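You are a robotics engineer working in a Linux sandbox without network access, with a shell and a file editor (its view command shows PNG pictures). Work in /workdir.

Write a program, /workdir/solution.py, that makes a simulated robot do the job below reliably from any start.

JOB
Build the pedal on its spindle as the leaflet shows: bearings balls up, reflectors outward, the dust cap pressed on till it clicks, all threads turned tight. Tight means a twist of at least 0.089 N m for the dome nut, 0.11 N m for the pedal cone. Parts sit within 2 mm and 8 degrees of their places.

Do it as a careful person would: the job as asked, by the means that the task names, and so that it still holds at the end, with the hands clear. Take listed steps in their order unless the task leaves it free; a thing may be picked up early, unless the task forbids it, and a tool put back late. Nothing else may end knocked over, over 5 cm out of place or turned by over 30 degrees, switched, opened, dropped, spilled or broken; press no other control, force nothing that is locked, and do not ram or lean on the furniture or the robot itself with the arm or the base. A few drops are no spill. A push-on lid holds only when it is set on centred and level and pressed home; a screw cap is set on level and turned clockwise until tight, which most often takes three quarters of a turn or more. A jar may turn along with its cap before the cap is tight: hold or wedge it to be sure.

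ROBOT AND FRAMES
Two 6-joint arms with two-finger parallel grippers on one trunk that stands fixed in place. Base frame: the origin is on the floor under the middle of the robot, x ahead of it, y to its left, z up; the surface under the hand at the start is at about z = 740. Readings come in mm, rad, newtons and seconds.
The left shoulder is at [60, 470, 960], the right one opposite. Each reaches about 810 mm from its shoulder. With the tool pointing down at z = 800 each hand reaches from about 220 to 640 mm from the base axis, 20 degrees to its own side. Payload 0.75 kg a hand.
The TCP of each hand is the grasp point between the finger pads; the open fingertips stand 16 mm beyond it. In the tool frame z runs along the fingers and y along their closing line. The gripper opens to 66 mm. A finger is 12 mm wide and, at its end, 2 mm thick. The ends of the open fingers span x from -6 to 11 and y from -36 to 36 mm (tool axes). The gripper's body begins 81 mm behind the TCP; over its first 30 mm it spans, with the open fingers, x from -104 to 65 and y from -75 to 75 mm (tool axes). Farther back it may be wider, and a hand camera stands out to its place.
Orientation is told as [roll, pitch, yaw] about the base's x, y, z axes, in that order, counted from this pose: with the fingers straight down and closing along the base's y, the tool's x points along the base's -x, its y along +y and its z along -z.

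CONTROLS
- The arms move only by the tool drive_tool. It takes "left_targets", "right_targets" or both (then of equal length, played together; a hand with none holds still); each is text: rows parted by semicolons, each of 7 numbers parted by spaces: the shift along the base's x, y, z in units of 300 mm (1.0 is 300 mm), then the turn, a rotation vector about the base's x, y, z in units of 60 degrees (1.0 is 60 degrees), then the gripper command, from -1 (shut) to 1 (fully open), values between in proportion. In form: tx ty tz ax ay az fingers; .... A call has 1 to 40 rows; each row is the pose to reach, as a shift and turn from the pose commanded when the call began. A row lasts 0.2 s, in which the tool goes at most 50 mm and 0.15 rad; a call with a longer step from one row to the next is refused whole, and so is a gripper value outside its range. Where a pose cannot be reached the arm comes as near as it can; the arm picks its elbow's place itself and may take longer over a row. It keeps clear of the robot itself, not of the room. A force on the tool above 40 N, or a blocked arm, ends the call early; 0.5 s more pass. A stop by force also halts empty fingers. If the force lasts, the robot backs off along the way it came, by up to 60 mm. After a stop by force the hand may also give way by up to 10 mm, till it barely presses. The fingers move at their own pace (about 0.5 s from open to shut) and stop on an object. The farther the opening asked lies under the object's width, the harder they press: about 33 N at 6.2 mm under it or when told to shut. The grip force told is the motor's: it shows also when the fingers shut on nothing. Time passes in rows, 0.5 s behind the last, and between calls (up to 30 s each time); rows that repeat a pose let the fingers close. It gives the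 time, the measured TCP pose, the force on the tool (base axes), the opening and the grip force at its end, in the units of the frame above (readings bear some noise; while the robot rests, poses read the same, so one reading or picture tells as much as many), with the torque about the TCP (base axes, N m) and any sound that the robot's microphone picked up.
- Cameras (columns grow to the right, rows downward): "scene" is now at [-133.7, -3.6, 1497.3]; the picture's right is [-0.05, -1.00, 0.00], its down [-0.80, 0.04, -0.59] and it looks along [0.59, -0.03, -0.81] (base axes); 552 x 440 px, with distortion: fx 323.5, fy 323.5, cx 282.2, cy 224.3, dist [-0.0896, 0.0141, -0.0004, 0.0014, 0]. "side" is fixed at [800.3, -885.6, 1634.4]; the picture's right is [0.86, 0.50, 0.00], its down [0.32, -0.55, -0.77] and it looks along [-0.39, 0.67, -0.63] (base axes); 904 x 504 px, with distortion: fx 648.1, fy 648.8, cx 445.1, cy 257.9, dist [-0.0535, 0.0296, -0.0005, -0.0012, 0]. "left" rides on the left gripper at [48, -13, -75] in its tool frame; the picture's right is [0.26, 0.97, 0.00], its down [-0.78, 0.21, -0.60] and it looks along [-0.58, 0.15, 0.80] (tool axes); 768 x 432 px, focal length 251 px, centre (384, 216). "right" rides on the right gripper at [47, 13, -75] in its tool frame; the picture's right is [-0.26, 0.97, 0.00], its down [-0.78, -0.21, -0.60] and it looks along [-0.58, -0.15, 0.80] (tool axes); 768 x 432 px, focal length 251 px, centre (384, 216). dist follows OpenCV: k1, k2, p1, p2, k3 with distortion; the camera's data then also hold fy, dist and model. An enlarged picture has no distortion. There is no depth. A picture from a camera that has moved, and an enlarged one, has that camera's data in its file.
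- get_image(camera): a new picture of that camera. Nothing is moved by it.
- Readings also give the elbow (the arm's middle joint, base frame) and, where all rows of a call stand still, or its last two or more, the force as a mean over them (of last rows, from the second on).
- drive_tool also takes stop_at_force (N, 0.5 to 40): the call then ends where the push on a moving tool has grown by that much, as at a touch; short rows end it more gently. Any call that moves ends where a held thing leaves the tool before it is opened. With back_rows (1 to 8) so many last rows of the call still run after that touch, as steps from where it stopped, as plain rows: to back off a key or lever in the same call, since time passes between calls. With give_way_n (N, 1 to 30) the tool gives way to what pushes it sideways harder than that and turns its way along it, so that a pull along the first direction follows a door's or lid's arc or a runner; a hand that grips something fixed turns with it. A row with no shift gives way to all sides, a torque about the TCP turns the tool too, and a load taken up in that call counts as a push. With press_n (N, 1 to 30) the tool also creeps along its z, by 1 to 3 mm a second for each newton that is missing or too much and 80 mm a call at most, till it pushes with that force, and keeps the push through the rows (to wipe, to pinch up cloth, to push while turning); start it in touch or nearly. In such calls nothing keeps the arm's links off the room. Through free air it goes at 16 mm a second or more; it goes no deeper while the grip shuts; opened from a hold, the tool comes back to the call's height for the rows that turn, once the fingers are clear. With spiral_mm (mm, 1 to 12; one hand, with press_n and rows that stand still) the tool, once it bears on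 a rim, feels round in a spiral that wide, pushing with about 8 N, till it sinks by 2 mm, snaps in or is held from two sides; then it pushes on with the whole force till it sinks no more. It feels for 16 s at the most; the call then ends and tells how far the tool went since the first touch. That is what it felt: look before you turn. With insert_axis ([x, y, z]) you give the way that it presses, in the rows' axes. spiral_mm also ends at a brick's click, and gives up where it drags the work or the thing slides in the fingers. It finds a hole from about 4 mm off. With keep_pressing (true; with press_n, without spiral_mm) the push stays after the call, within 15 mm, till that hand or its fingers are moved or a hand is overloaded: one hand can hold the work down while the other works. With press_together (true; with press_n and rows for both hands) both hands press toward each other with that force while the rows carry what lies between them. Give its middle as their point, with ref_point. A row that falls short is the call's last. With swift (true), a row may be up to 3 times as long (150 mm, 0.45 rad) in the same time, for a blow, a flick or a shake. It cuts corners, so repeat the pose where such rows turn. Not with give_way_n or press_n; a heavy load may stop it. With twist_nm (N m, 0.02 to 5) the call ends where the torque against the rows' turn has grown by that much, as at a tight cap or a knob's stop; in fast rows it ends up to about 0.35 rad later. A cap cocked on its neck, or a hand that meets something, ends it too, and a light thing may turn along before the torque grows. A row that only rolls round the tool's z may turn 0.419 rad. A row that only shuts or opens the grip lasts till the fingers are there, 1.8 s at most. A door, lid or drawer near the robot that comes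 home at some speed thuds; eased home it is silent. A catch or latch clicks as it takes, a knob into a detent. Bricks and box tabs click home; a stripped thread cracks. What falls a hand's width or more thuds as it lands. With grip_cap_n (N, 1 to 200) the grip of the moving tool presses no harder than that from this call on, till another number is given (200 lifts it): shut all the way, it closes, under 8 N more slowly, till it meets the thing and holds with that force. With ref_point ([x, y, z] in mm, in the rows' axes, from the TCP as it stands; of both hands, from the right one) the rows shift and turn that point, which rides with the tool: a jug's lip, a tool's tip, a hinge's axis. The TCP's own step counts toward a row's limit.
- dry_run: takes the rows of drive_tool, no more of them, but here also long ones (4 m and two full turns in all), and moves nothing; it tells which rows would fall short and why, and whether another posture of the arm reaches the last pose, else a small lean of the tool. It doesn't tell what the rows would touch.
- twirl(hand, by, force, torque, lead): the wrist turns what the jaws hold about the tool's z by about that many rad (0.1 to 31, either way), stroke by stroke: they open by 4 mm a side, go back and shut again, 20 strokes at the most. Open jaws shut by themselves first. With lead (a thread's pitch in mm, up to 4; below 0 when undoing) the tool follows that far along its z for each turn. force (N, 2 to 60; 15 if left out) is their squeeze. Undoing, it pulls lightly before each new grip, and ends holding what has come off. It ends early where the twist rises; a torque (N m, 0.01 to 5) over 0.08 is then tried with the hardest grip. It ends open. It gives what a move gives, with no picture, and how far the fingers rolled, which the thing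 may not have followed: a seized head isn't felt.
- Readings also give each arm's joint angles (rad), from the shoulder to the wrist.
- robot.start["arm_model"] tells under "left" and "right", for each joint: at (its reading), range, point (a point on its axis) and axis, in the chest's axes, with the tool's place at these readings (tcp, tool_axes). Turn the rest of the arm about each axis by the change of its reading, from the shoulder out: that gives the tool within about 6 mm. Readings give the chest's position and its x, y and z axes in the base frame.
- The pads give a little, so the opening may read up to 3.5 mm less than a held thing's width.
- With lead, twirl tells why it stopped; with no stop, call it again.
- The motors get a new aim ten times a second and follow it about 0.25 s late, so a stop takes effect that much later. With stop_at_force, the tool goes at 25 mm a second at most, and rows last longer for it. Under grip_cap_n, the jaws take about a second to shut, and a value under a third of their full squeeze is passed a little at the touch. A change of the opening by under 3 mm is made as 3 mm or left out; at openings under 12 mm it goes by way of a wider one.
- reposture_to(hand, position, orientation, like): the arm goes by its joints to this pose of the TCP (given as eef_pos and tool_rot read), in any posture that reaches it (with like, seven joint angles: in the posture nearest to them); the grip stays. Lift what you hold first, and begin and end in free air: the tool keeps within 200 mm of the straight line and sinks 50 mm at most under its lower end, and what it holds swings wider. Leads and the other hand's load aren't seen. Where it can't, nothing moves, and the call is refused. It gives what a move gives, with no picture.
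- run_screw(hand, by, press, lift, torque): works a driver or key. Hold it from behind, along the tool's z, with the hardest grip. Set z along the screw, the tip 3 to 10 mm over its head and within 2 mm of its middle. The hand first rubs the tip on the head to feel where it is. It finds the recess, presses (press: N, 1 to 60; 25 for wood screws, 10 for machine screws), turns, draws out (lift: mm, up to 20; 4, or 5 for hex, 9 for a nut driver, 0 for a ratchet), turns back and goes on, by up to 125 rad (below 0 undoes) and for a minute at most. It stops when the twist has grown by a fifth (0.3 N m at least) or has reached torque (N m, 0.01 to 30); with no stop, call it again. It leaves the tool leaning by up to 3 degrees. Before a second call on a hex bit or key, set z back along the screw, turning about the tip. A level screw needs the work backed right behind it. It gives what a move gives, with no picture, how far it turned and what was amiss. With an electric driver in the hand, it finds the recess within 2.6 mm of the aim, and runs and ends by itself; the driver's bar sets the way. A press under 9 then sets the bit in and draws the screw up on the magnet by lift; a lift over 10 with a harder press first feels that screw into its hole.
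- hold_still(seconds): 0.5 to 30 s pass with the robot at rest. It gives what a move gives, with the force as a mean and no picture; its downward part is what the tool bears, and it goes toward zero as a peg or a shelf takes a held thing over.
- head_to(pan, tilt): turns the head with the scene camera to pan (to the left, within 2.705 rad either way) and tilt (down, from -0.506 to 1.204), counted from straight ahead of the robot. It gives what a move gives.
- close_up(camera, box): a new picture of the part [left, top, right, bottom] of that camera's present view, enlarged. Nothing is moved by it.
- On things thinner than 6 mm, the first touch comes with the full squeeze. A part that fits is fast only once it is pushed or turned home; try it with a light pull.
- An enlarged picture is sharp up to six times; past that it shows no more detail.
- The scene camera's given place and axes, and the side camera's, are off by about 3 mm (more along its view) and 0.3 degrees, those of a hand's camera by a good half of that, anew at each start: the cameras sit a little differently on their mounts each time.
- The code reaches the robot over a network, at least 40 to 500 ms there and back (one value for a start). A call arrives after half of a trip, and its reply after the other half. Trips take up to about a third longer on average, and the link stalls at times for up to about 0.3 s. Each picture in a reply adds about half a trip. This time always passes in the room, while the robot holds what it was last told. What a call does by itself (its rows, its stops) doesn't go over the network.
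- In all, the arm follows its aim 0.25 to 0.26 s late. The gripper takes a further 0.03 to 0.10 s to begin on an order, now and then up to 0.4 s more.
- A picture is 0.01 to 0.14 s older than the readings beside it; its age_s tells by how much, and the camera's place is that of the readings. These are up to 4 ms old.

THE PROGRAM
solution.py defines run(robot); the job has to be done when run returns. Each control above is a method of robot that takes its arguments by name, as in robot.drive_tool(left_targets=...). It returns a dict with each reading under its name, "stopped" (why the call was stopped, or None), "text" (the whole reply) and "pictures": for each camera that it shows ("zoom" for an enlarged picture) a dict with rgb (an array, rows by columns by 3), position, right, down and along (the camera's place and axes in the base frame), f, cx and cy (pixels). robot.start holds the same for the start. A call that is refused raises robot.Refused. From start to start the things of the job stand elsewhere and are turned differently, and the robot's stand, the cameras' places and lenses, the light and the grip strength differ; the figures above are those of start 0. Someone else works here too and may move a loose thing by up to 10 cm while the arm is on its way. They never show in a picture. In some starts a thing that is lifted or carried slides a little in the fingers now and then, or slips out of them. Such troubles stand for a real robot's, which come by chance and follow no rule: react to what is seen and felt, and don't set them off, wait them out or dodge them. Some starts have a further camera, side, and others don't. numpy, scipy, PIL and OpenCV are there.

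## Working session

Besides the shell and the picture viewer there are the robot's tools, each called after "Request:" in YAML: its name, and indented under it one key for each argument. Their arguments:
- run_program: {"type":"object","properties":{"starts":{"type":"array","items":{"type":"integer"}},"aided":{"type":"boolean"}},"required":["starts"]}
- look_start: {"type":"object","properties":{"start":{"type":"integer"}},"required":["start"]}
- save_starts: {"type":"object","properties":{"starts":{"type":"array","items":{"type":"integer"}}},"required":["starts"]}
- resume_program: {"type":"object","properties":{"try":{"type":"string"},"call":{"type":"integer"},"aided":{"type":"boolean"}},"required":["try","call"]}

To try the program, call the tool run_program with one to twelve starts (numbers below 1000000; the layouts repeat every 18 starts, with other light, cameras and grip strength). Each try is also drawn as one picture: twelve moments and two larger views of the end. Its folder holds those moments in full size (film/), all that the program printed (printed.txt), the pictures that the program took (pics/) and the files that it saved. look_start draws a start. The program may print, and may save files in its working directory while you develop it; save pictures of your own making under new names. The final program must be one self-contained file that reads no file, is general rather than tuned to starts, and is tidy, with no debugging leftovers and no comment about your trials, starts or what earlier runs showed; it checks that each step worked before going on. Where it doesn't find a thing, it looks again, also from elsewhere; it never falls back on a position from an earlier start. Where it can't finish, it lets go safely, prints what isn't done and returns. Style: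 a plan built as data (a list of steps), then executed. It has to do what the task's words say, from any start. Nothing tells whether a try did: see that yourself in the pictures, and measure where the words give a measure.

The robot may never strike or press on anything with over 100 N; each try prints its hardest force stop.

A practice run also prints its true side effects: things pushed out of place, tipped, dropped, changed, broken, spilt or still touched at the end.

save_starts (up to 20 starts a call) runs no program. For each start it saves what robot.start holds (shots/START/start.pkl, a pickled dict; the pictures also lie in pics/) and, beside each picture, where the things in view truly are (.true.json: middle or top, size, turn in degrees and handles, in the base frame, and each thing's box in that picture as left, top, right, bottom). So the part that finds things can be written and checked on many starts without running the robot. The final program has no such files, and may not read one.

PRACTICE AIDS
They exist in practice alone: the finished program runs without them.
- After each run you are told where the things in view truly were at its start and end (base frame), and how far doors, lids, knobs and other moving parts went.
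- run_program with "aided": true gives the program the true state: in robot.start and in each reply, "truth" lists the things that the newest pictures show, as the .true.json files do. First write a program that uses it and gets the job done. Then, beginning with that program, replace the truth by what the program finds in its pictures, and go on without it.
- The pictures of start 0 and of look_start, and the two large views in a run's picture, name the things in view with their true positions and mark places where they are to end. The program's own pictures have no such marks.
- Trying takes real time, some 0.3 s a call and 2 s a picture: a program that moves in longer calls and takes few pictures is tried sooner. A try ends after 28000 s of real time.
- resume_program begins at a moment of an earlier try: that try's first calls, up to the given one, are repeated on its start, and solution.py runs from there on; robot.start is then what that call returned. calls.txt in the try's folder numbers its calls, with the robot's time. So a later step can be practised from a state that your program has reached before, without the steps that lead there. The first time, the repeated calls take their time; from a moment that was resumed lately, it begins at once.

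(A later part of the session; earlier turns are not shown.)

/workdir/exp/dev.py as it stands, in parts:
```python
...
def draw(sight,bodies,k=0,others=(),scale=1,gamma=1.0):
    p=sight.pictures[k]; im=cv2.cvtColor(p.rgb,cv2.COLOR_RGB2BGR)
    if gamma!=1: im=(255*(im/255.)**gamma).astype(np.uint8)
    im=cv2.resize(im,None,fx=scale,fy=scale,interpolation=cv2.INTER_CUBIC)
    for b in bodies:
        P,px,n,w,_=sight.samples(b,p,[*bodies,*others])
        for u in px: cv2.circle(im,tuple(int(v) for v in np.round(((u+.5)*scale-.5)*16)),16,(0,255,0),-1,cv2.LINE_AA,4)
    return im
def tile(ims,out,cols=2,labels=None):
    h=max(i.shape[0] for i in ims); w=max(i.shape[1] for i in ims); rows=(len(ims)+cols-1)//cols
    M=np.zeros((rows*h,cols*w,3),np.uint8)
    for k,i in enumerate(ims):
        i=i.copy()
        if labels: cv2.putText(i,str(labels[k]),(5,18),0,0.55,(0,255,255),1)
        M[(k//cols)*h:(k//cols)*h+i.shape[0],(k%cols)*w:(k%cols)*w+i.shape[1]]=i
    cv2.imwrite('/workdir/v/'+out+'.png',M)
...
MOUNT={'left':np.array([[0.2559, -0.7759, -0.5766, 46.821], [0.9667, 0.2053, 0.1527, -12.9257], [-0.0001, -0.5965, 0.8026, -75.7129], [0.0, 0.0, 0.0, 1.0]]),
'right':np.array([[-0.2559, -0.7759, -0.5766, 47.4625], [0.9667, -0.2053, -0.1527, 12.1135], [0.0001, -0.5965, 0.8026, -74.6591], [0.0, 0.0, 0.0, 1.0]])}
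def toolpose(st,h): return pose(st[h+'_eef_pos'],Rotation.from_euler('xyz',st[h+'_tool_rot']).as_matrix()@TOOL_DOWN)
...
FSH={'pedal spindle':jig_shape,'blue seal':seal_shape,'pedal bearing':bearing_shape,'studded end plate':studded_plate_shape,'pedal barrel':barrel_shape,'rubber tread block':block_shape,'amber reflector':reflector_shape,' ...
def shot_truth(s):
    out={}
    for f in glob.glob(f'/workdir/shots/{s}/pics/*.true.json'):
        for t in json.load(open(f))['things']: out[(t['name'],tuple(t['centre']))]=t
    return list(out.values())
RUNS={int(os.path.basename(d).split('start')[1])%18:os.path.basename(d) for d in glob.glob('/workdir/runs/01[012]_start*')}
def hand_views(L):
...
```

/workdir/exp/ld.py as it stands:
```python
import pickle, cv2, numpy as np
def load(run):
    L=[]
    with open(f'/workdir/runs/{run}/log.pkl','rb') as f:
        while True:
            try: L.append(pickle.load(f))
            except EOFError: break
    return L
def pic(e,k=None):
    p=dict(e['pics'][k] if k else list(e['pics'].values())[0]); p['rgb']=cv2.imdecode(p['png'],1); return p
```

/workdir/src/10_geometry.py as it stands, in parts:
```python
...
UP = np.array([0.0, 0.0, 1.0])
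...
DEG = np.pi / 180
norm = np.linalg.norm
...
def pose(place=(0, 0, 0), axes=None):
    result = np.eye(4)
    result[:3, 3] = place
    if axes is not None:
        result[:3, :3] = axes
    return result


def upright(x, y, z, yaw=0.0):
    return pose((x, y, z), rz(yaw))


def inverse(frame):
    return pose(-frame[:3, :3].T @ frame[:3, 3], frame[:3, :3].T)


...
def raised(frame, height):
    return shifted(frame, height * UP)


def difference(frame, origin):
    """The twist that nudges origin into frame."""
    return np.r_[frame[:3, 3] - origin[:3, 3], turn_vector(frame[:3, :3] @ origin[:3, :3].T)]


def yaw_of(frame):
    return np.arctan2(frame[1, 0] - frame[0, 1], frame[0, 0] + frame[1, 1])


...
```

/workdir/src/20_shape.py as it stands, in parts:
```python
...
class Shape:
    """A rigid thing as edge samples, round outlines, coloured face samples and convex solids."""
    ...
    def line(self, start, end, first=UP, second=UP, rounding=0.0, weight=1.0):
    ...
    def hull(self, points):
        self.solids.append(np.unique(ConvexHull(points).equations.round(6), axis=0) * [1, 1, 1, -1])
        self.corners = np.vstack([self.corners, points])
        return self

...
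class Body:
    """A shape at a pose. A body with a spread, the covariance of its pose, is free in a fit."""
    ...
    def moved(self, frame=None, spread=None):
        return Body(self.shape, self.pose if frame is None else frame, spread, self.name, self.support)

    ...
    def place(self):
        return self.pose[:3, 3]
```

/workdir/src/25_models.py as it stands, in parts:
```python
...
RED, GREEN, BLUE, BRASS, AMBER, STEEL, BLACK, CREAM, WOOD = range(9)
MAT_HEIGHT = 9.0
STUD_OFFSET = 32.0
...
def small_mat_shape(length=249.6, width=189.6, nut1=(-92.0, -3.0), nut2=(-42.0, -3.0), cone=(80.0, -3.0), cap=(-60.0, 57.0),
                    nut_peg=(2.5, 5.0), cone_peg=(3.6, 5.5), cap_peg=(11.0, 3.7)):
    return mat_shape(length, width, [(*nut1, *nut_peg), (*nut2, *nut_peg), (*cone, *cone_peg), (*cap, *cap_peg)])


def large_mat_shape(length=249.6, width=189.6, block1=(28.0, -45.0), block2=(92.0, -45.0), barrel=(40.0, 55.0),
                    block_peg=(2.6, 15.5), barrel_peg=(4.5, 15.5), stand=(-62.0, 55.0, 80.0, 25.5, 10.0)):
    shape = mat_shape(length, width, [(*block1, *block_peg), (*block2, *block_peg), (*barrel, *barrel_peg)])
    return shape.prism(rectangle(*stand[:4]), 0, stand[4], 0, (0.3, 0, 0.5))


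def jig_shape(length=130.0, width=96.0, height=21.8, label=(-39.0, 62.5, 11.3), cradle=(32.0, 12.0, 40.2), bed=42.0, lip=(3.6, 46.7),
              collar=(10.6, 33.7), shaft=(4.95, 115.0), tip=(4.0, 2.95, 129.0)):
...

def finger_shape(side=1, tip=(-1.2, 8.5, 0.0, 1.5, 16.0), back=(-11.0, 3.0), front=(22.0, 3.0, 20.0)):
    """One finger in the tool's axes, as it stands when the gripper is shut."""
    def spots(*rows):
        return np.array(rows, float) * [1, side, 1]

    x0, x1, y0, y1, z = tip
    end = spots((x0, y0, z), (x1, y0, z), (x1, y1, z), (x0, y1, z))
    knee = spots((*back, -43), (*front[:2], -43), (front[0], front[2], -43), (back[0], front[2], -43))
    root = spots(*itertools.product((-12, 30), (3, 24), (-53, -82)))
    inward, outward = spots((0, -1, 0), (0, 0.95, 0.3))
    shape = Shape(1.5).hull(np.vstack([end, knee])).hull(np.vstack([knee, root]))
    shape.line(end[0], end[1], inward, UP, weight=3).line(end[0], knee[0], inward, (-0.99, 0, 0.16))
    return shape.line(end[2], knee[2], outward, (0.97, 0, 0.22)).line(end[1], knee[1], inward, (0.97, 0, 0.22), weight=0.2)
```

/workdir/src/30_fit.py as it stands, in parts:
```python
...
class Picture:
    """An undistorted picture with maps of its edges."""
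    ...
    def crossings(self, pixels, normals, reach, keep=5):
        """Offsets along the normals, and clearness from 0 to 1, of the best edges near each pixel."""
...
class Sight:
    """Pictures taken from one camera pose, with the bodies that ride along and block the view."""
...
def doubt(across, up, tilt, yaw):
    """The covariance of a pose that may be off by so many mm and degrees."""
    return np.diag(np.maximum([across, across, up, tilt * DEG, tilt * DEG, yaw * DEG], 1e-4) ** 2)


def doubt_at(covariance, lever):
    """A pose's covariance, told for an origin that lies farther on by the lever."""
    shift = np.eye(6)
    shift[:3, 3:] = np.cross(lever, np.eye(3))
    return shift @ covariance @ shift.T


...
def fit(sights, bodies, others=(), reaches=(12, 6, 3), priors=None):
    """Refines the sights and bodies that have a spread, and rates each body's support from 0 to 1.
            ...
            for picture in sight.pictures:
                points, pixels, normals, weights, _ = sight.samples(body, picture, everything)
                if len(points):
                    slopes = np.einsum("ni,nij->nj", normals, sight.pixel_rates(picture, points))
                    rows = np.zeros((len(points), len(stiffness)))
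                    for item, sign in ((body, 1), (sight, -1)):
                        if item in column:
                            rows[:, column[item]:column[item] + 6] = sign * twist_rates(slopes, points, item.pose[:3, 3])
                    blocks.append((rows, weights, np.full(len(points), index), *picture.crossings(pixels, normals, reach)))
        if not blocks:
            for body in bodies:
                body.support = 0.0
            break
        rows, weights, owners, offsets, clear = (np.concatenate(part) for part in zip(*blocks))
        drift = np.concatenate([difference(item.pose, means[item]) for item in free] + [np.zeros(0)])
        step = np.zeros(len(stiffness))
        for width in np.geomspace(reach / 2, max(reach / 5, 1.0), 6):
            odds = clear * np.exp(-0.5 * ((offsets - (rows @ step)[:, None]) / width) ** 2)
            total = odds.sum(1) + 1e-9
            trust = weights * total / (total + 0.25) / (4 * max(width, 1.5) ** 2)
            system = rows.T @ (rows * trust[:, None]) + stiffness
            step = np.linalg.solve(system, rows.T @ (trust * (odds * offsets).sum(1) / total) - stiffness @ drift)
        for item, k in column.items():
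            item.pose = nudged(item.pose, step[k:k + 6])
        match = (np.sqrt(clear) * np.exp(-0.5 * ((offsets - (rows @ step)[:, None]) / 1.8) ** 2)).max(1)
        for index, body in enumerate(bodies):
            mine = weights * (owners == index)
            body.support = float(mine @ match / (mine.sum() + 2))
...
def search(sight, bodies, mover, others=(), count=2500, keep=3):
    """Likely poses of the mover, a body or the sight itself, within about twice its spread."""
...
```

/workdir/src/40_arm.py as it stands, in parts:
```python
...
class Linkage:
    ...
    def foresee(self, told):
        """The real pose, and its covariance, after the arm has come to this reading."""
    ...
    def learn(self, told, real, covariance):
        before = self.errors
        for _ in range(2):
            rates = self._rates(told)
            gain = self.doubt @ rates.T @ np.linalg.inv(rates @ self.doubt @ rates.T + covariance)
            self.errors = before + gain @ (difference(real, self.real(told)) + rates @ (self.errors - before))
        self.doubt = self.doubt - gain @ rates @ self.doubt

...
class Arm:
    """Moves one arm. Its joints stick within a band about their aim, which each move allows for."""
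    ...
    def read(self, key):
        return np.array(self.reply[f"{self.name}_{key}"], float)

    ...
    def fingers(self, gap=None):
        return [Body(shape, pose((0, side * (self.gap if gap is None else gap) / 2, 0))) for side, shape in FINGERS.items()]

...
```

View /workdir/v/a.png

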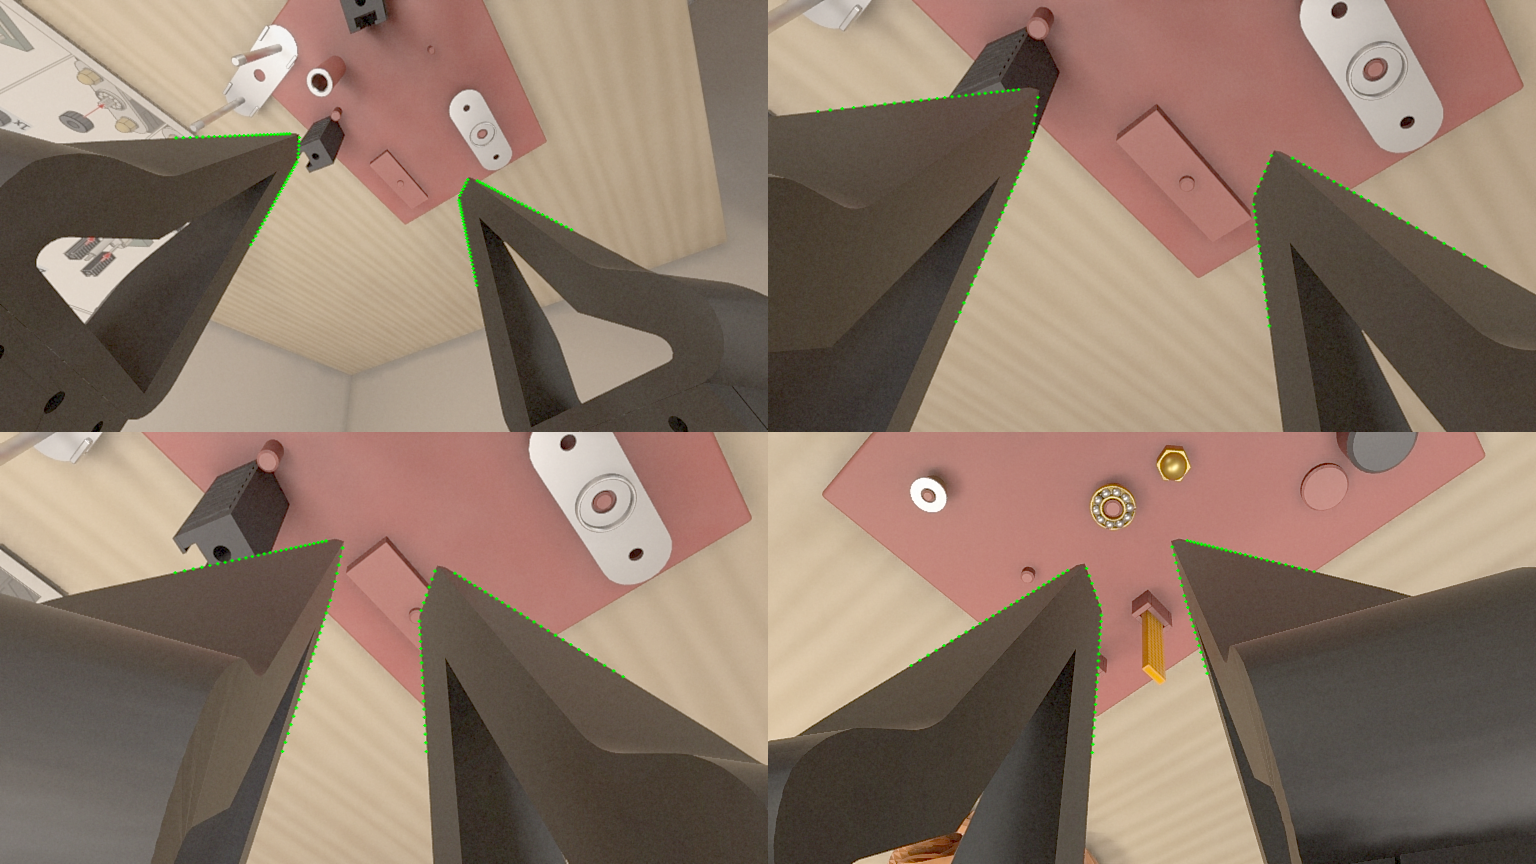

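```bash
cd /workdir && python - <<'E'
s=open('src/25_models.py').read()
i=s.index('def finger_shape')
s=s[:i]+'''def finger_shape(side):
    """One finger in the tool's axes, as it stands when the gripper is shut."""
    def spots(*rows):
        return np.array(rows, float) * [1, side, 1]

    end = spots((-1.25, -0.13, 16.6), (8.6, -0.03, 17.05), (8.6, 2.4, 16.0), (-1.25, 2.0, 16.0))
    knee = spots((-22.45, 5.76, -43), (20.55, 5.76, -43), (20.55, 27.8, -43), (-22.45, 27.8, -43))
    root = spots(*itertools.product((-26, 30), (7, 30), (-53, -82)))
    shape = Shape(1.5).hull(np.vstack([end, knee])).hull(np.vstack([knee, root])).line(end[0], end[1], -UP, weight=3)
    for k in (0, 2):
        shape.line(end[k], 0.4 * end[k] + 0.6 * knee[k], -UP)
    return shape
'''
s=s.replace("MAT_HEIGHT = 9.0","TABLE = 740.0\nMAT_HEIGHT = 9.0")
open('src/25_models.py','w').write(s+'\n\n')
E
cat > exp/k1.py <<'E'
from dev import *
class Fake:
    def __init__(s,L): s.start=dict(L[0]); s.start['pictures']={k:pic(L[0],k) for k in L[0]['pics']}
SH={'jig':jig_shape(),'small':small_mat_shape(),'large':large_mat_shape()}
PS={k:f() for k,f in FSH.items()}
mounts=pickle.load(open('mounts.pkl','rb'))
def best(sight,bodies,mover,others=(),reaches=(8,4,3)):
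    start=mover.pose; out=[]
    for c in search(sight,bodies,mover,others):
        mover.pose=c; fit([sight],bodies,others,reaches,{mover:start}); out.append((np.mean([b.support for b in bodies]),mover.pose))
    mover.pose=max(out,key=lambda o:o[0])[1]; return sorted([round(o[0],2) for o in out])[::-1]
res={}
for s in map(int,sys.argv[1:]):
    L=load(RUNS[s]); T={t['name']:upright(*t['centre'][:2],749,t['yaw']*DEG) for t in shot_truth(s)}
    W={'large':Body(SH['large'],T['outer end plate']@pose((66,45,0))),'small':Body(SH['small'],T['blue seal']@pose((92,62,0))),'jig':Body(SH['jig'],raised(T['pedal spindle'],-9))}
    pics=[Picture(pic(L[k])) for k in(5,6,7)]; sc=Sight(pics,pics[0].told)
    for b in W.values():
        b.spread=doubt(5,2,0,1); best(sc,[b],b); b.pose=upright(*b.place[:2],740 if b is W['jig'] else 749,yaw_of(b.pose)); b.spread=doubt(5,0,0,1)
    sc.spread=doubt(3,4,.3,.3); fit([sc],list(W.values()),reaches=(8,4,3,3))
    print(s,'scene',difference(sc.pose,pics[0].told)*[1,1,1,57,57,57],[round(b.support,2) for b in W.values()])
    for b in W.values(): b.spread=None
    rb=Fake(L); arms={h:Arm(rb,h) for h in('left','right')}; ims=[]
    for h,st,es in hand_views(L):
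        if st[h+'_finger_gap']<50: continue
        a=arms[h]; a.reply=st; a.mount=mounts[s,h].copy(); a.mount[0,3]+=.15; ps=[Picture(pic(e)) for e in es]
        told=ps[0].told@inverse(MOUNT[h])
        real,cov=a.linkage.foresee(told); cam=real@a.mount
        sg=Sight(ps[:1],cam,doubt_at(cov,cam[:3,3]-real[:3,3]),[f.moved(inverse(a.mount)@f.pose) for f in a.fingers()])
        anchor=min(W.values(),key=lambda b:norm(b.place-cam[:3,3]))
        t0=time.time(); sup=best(sg,[anchor],sg); sg.pictures=ps
        bs=[anchor]+[b.moved(None,doubt(.7,0,0,.2)) for b in W.values() if b is not anchor]
        sg.spread=sg.spread*4; C=fit([sg],bs,reaches=(6,3,3),priors={sg:cam})[sg]
        new=sg.pose@inverse(a.mount); C=doubt_at(C,new[:3,3]-sg.pose[:3,3]); a.linkage.learn(told,new,C)
        k=[1,1,1,57,57,57]
        print(f' {h[0]} {es[0]["n"]:2d} innov',difference(new,real)*k,'pred sd',np.sqrt(np.diag(cov))*k,'meas sd',np.sqrt(np.diag(C))*k,sup,[round(b.support,2) for b in bs],round(time.time()-t0,2))
        res.setdefault((s,h),[]).append((told,new,C))
        ims.append(draw(sg,bs))
    for a in arms.values(): print('  err',a.linkage.errors[:10]*1000,a.linkage.errors[10:19]*[1,1,1,1000,1000,1000,1,1,1])
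pickle.dump(res,open('k1.pkl','wb'))
tile(ims[:6],'a',2)
E
cd exp && python k1.py 8 9
```

```text
8 scene [-1.17 -1.01  4.26  0.19 -0.05 -0.06] [0.75, 0.8, 0.85]
 l  9 innov [ 0.49  4.37  0.68  1.69  1.4  -0.88] pred sd [11.3  11.7  15.59  1.98  2.63  2.15] meas sd [2.   1.38 0.61 0.3  0.47 0.13] [np.float64(0.76), np.float64(0.76), np.float64(0.75)] [0.77, 0.57, 0.73] 0.11
 l 12 innov [-0.29  0.74  0.74  0.2  -0.09 -0.07] pred sd [2.51 2.22 1.27 0.68 0.73 0.36] meas sd [2.23 2.1  0.59 0.46 0.53 0.17] [np.float64(0.85), np.float64(0.85)] [0.85, 0.0, 0.0] 0.07
 l 21 innov [ 1.48  0.27 -0.14 -0.13  0.25  0.07] pred sd [3.39 2.52 2.68 0.75 0.67 0.38] meas sd [0.72 0.73 0.81 0.24 0.26 0.18] [np.float64(0.84)] [0.84, 0.74, 0.86] 0.07
 l 23 innov [-0.35  0.55 -0.25 -0.11 -0.13 -0.02] pred sd [1.2  1.12 1.1  0.36 0.35 0.3 ] meas sd [0.74 0.59 0.89 0.18 0.27 0.2 ] [np.float64(0.82)] [0.82, 0.78, 0.75] 0.07
 l 25 innov [-0.14  0.11 -0.19 -0.   -0.11  0.07] pred sd [1.25 1.04 0.98 0.33 0.36 0.3 ] meas sd [0.92 0.85 0.9  0.26 0.31 0.21] [np.float64(0.78)] [0.78, 0.66, 0.67] 0.07
 l 27 innov [ 0.19 -0.37  0.23  0.1  -0.03 -0.05] pred sd [1.27 1.08 0.94 0.35 0.38 0.29] meas sd [0.87 0.53 0.64 0.15 0.29 0.15] [np.float64(0.8)] [0.8, 0.8, 0.5] 0.07
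 l 29 innov [-0.15 -0.01  0.23  0.02 -0.21  0.11] pred sd [1.16 1.   0.87 0.34 0.38 0.28] meas sd [0.83 0.5  0.77 0.19 0.28 0.21] [np.float64(0.84)] [0.83, 0.74, 0.13] 0.07
 r 32 innov [ 4.33 -0.31 -0.31 -2.46 -1.19  1.72] pred sd [11.31 11.4  15.02  2.09  2.52  2.15] meas sd [2.06 2.21 0.78 0.48 0.49 0.19] [np.float64(0.81), np.float64(0.81), np.float64(0.81)] [0.87, 0.0, 0.49] 0.11
 r 35 innov [-0.86  1.05  0.77 -0.37 -0.46 -0.01] pred sd [2.54 2.6  1.28 0.72 0.73 0.38] meas sd [2.21 2.   0.61 0.44 0.53 0.17] [np.float64(0.83)] [0.85, 0.0, 0.0] 0.07
 r 43 innov [-1.42  1.29 -1.91 -0.67 -0.43 -0.09] pred sd [3.03 1.71 2.93 0.54 0.54 0.33] meas sd [0.84 0.55 0.79 0.19 0.27 0.2 ] [np.float64(0.84), np.float64(0.83)] [0.84, 0.71, 0.72] 0.08
 r 45 innov [ 0.3   0.08  0.19 -0.27  0.11 -0.05] pred sd [1.3  1.21 1.1  0.36 0.36 0.31] meas sd [1.21 0.76 0.77 0.17 0.39 0.14] [np.float64(0.8)] [0.79, 0.69, 0.75] 0.07
 r 47 innov [-0.78  0.38 -0.05 -0.21 -0.2   0.05] pred sd [1.39 1.34 0.97 0.39 0.39 0.29] meas sd [1.04 0.81 1.11 0.2  0.35 0.21] [np.float64(0.74)] [0.73, 0.64, 0.77] 0.07
 r 49 innov [-0.42 -0.15 -0.02 -0.14 -0.1   0.02] pred sd [1.31 1.32 0.95 0.4  0.4  0.3 ] meas sd [0.92 0.72 0.97 0.19 0.32 0.21] [np.float64(0.77)] [0.76, 0.73, 0.84] 0.07
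 r 51 innov [-0.26 -0.27  0.53 -0.09 -0.13 -0.04] pred sd [1.17 1.16 0.92 0.37 0.39 0.29] meas sd [0.67 0.77 0.87 0.22 0.24 0.17] [np.float64(0.82)] [0.82, 0.68, 0.87] 0.07
  err [ 2.75  4.06  0.63 14.11 25.92 11.55 -1.31  0.01 -0.09  0.02] [ 0.08 -0.02 -0.25 -1.51 -1.23  1.86  1.8  -1.08  1.8 ]
  err [ 18.44   3.75  -7.35 -52.15  11.14   2.64   7.97  -2.84   0.06  -0.03] [-0.14  0.24 -0.09  1.17 -0.68  0.42  1.31  1.65  0.6 ]
9 scene [ 2.47 -0.41 -3.23 -0.    0.16  0.  ] [0.71, 0.75, 0.86]
 l  9 innov [-0.12  1.73  0.17  1.06 -1.55 -2.61] pred sd [10.96 13.55 20.54  2.08  2.72  2.11] meas sd [1.14 1.09 0.56 0.23 0.26 0.13] [np.float64(0.73), np.float64(0.73), np.float64(0.73)] [0.72, 0.36, 0.83] 0.1
 l 12 innov [-0.83  0.24  0.05 -0.11 -0.26 -0.02] pred sd [2.18 2.02 1.26 0.64 0.67 0.36] meas sd [2.27 1.96 0.61 0.44 0.53 0.18] [np.float64(0.79)] [0.79, 0.0, 0.0] 0.07
 l 21 innov [-1.52 -2.   -0.75  0.13 -0.45 -0.1 ] pred sd [2.72 2.64 1.19 0.69 0.62 0.38] meas sd [1.06 1.01 1.03 0.18 0.26 0.19] [np.float64(0.77), np.float64(0.77), np.float64(0.77)] [0.59, 0.7, 0.82] 0.07
 l 23 innov [-1.41  0.16  0.48  0.   -0.08  0.27] pred sd [1.2  1.28 0.98 0.33 0.33 0.3 ] meas sd [1.27 1.01 1.35 0.22 0.32 0.25] [np.float64(0.78)] [0.77, 0.57, 0.72] 0.06
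 l 25 innov [-1.51 -1.39 -0.07  0.08 -0.26 -0.03] pred sd [1.19 1.29 0.95 0.33 0.34 0.3 ] meas sd [0.86 0.94 0.99 0.14 0.28 0.19] [np.float64(0.73)] [0.74, 0.63, 0.63] 0.07
 l 27 innov [-0.27 -0.94  0.07  0.06  0.01  0.08] pred sd [1.2  1.23 0.89 0.33 0.36 0.29] meas sd [1.34 1.37 1.14 0.28 0.41 0.22] [np.float64(0.76)] [0.76, 0.69, 0.77] 0.07
 l 29 innov [-1.05 -0.88  0.06  0.13 -0.27 -0.04] pred sd [1.29 1.24 0.89 0.35 0.38 0.29] meas sd [0.83 0.65 0.79 0.16 0.23 0.21] [np.float64(0.77)] [0.77, 0.61, 0.77] 0.07
 r 32 innov [-1.01 -0.91  0.4  -0.49  1.19  1.49] pred sd [11.08 12.24 16.37  1.78  2.8   2.14] meas sd [1.29 1.1  0.59 0.23 0.31 0.11] [np.float64(0.82), np.float64(0.82), np.float64(0.82)] [0.83, 0.58, 0.77] 0.11
 r 35 innov [ 0.74  0.27  0.28 -0.27  0.19  0.1 ] pred sd [2.16 2.09 1.22 0.65 0.69 0.35] meas sd [2.5  1.99 0.65 0.43 0.59 0.19] [np.float64(0.84)] [0.86, 0.0, 0.0] 0.07
 r 43 innov [ 1.52  0.76 -1.6  -0.55 -0.21 -0.  ] pred sd [2.98 1.74 2.02 0.49 0.52 0.31] meas sd [0.73 0.49 0.82 0.17 0.25 0.2 ] [np.float64(0.85)] [0.85, 0.86, 0.69] 0.07
 r 45 innov [ 0.3   0.67  0.27 -0.24 -0.01  0.04] pred sd [1.22 1.1  1.08 0.34 0.35 0.31] meas sd [0.93 0.57 0.81 0.17 0.31 0.17] [np.float64(0.8)] [0.8, 0.51, 0.71] 0.07
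 r 47 innov [-0.8  -0.34 -0.11  0.14 -0.27  0.09] pred sd [1.28 1.23 0.97 0.37 0.37 0.29] meas sd [0.75 0.63 0.86 0.18 0.26 0.19] [np.float64(0.79)] [0.78, 0.6, 0.74] 0.07
 r 49 innov [-0.25  0.01 -0.44  0.04 -0.14 -0.07] pred sd [1.2  1.2  0.92 0.38 0.37 0.29] meas sd [0.76 0.64 0.99 0.2  0.28 0.22] [np.float64(0.82)] [0.82, 0.63, 0.27] 0.07
 r 51 innov [ 0.1  -0.27  0.2   0.12 -0.08  0.12] pred sd [1.11 1.11 0.91 0.37 0.38 0.29] meas sd [0.75 0.68 0.85 0.22 0.26 0.19] [np.float64(0.86)] [0.85, 0.62, 0.0] 0.07
  err [-13.92   7.36  -9.2   33.55  -5.39  26.99   1.25  -6.26   0.03   0.41] [ 0.57  0.13 -0.04 -0.05 -2.09  4.33 -3.74  3.05  0.17]
  err [ -0.56  -1.89  -0.99  -5.3   18.53 -22.21   8.51  -0.39   0.45  -0.03] [ 0.1   0.53 -0.28  0.41 -1.46 -3.6   1.54  1.53  1.93]
```

```bash
cd /workdir && python - <<'E'
s=open('src/30_fit.py').read()
s=s.replace("blocks.append((rows, weights, np.full(len(points), index), *picture.crossings(pixels, normals, reach)))","blocks.append((rows, weights, np.full(len(points), index), norm(slopes, axis=1), *picture.crossings(pixels, normals, reach)))")
s=s.replace("rows, weights, owners, offsets, clear =","rows, weights, owners, scales, offsets, clear =")
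s=s.replace("/ (4 * max(width, 1.5) ** 2)","/ (width ** 2 + (0.25 * scales) ** 2)")
open('src/30_fit.py','w').write(s)
E
cd exp && sed -i 's/round(o\[0\],2)/round(float(o[0]),2)/' k1.py && python k1.py 9 | cut -c1-200
```

```text
9 scene [ 2.19 -0.06 -2.41  0.02  0.29 -0.  ] [0.72, 0.77, 0.86]
 l  9 innov [-2.68  2.17  0.1   1.08 -1.59 -2.68] pred sd [10.96 13.55 20.54  2.08  2.72  2.11] meas sd [0.42 0.43 0.21 0.09 0.1  0.06] [0.74, 0.74, 0.73] [0.72, 0.35, 0.83] 0.11
 l 12 innov [-1.23  0.6   0.05 -0.24 -0.31  0.01] pred sd [1.97 1.82 1.15 0.62 0.64 0.34] meas sd [0.99 0.86 0.25 0.19 0.23 0.07] [0.79] [0.79, 0.0, 0.0] 0.07
 l 21 innov [-0.88 -2.19 -0.85  0.04 -0.45 -0.01] pred sd [2.38 2.33 1.14 0.61 0.58 0.37] meas sd [0.31 0.32 0.42 0.07 0.1  0.1 ] [0.82] [0.82, 0.66, 0.71] 0.07
 l 23 innov [-1.63  0.66 -0.48 -0.07 -0.26  0.28] pred sd [0.94 1.01 0.84 0.3  0.3  0.29] meas sd [0.68 0.46 0.75 0.1  0.16 0.12] [0.78] [0.78, 0.59, 0.73] 0.07
 l 25 innov [-1.17 -2.43 -0.36  0.11 -0.26  0.02] pred sd [0.99 1.09 0.85 0.3  0.31 0.28] meas sd [0.37 0.4  0.49 0.06 0.13 0.11] [0.74] [0.74, 0.63, 0.64] 0.08
 l 27 innov [ 0.08 -1.23  0.13  0.16  0.04  0.12] pred sd [0.97 1.02 0.81 0.31 0.32 0.28] meas sd [0.62 0.61 0.63 0.12 0.21 0.12] [0.76] [0.76, 0.68, 0.78] 0.07
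 l 29 innov [-0.79 -0.29  0.53  0.11 -0.21 -0.02] pred sd [1.01 0.99 0.82 0.32 0.33 0.28] meas sd [0.37 0.27 0.34 0.07 0.1  0.11] [0.78] [0.77, 0.61, 0.77] 0.08
 r 32 innov [-3.27  0.31  0.5  -0.56  1.28  1.48] pred sd [11.08 12.24 16.37  1.78  2.8   2.14] meas sd [0.48 0.44 0.22 0.09 0.12 0.05] [0.83, 0.83, 0.83] [0.83, 0.59, 0.77] 0.13
 r 35 innov [ 1.25  0.68  0.18 -0.36  0.28  0.08] pred sd [1.9  1.87 1.12 0.64 0.64 0.34] meas sd [1.13 0.87 0.26 0.19 0.27 0.07] [0.85] [0.86, 0.0, 0.0] 0.07
 r 43 innov [ 1.09  0.23 -1.97 -0.26 -0.43  0.01] pred sd [2.64 1.44 1.86 0.41 0.43 0.3 ] meas sd [0.31 0.2  0.32 0.07 0.11 0.1 ] [0.86] [0.85, 0.88, 0.68] 0.08
 r 45 innov [ 0.68  0.69  0.49 -0.17  0.03  0.  ] pred sd [1.07 0.97 0.89 0.31 0.31 0.29] meas sd [0.39 0.22 0.33 0.07 0.13 0.1 ] [0.8] [0.8, 0.53, 0.72] 0.08
 r 47 innov [-0.83 -0.43 -0.42  0.29 -0.39  0.11] pred sd [1.1  1.04 0.85 0.33 0.33 0.28] meas sd [0.32 0.26 0.37 0.08 0.11 0.1 ] [0.79] [0.79, 0.61, 0.74] 0.08
 r 49 innov [-0.2   0.27 -0.53  0.05 -0.19 -0.01] pred sd [1.03 1.02 0.82 0.34 0.34 0.28] meas sd [0.3  0.25 0.41 0.08 0.11 0.12] [0.82] [0.82, 0.64, 0.29] 0.08
 r 51 innov [ 0.22 -0.26  0.58  0.09 -0.03  0.08] pred sd [0.96 0.95 0.82 0.33 0.33 0.28] meas sd [0.31 0.27 0.34 0.09 0.11 0.1 ] [0.86] [0.86, 0.63, 0.0] 0.07
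  err [-13.43  13.99 -11.34  33.46  -3.84  27.49  -3.78  -8.09   0.05   1.17] [ 0.48  0.06  0.04 -0.81 -1.5   4.5  -6.58  3.84 -0.67]
  err [  1.09  -4.89   0.42  -4.95  17.76 -21.02  11.86   0.15   0.62   0.01] [ 0.1   0.56 -0.34  0.6  -1.27 -3.39  0.31  1.89  2.38]
```

View /workdir/v/a.png

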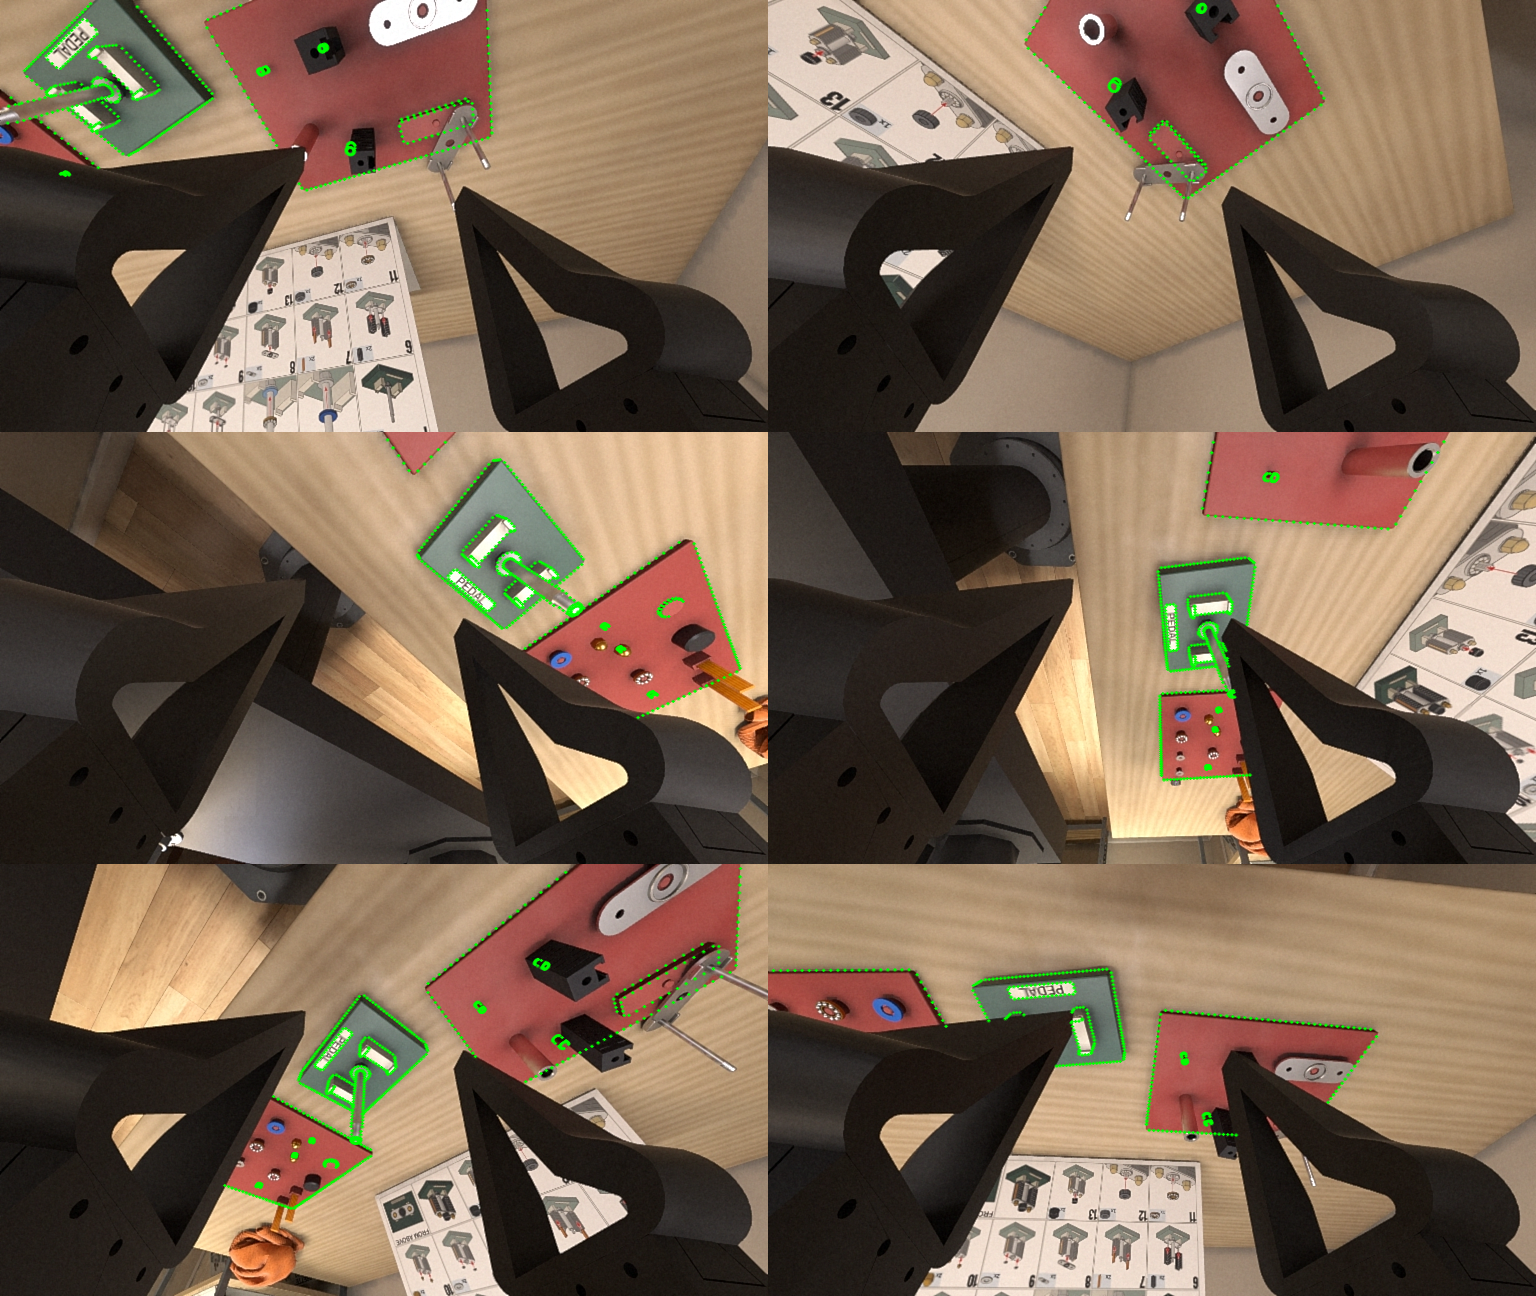

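```bash
cd /workdir/exp && cat > k2.py <<'E'
from dev import *
D={0:[],1:[],2:[]}
for s in range(18):
    L=load(RUNS[s])
    for h,st,es in hand_views(L):
        P=[]
        for e in es:
            d=list(e['pics'].values())[0]; u,_,vt=np.linalg.svd(np.array([d['right'],d['down'],d['along']]).T); P.append(pose(d['position'],u@vt)@inverse(MOUNT[h]))
        T=toolpose(st,h)
        if h=='left':
            D[int(st[h+'_finger_gap']<50)].append(difference(inverse(T)@P[0],np.eye(4)))
            if len(P)>1: D[2].append(difference(inverse(P[0])@P[1],np.eye(4)))
for k,v in D.items(): v=np.array(v)*[1,1,1,1e3,1e3,1e3]; print(k,len(v),v.mean(0),v.std(0),abs(v).max(0))
print({k:v for k,v in d.items() if k!='png'}); print(st['text'])
E
python k2.py
```

```text
0 79 [-0.13 -0.02 -0.06 -0.04 -0.16 -0.09] [0.25 0.19 0.27 1.32 1.33 2.05] [ 1.03  0.47  1.38  3.44  3.55 10.33]
1 36 [-0.05  0.1  -0.11 -0.46 -0.36 -0.42] [0.18 0.16 0.15 1.23 1.24 1.07] [0.38 0.43 0.48 3.05 2.32 2.89]
2 36 [-0.   -0.04  0.   -0.06  0.1   0.02] [0.08 0.1  0.13 0.38 0.71 0.24] [0.39 0.51 0.66 2.3  4.17 0.82]
{'position': array([ 395.2,  -84.5, 1003.6]), 'right': array([-0.75, -0.66,  0.  ]), 'down': array([-0.53,  0.6 ,  0.6 ]), 'along': array([-0.4 ,  0.45, -0.8 ]), 'f': 250.8, 'cx': 384.0, 'cy': 216.0, 'age_s': 0.136}
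time_s: 68.8
left_eef_pos: [301.4, 479.8, 1005.8]
left_tool_rot: [0.0, 0.019, 0.0]
left_wrist_force: [9.9, 0.0, 1.8]
left_wrist_torque: [0.03, -0.12, -0.02]
left_finger_gap: 65.9
left_gripper_force: 0.1
left_joint angles: [-0.04, -0.358, 0.0, 2.117, 0.0, 1.401, -0.042]
left_elbow: [10.9, 467.9, 1262.0]
right_eef_pos: [362.5, -47.9, 929.0]
right_tool_rot: [0.003, -0.002, 2.55]
right_wrist_force: [-7.3, -10.8, -5.7]
right_wrist_torque: [0.29, -0.22, -0.01]
right_finger_gap: 65.9
right_gripper_force: 0.1
right_joint angles: [0.948, 0.62, 0.0, 1.089, 0.0, 1.436, -1.602]
right_elbow: [190.0, -288.9, 1169.9]
right joints allow a turn about the tool's z of: [4.538, -1.396]
chest position: [0.0, -0.2, 959.9]
chest axes: [[1.0, 0.0, 0.0], [0.0, 1.0, 0.0], [0.0, 0.0, 1.0]]
head pan, tilt: [0.007, 0.771]
```

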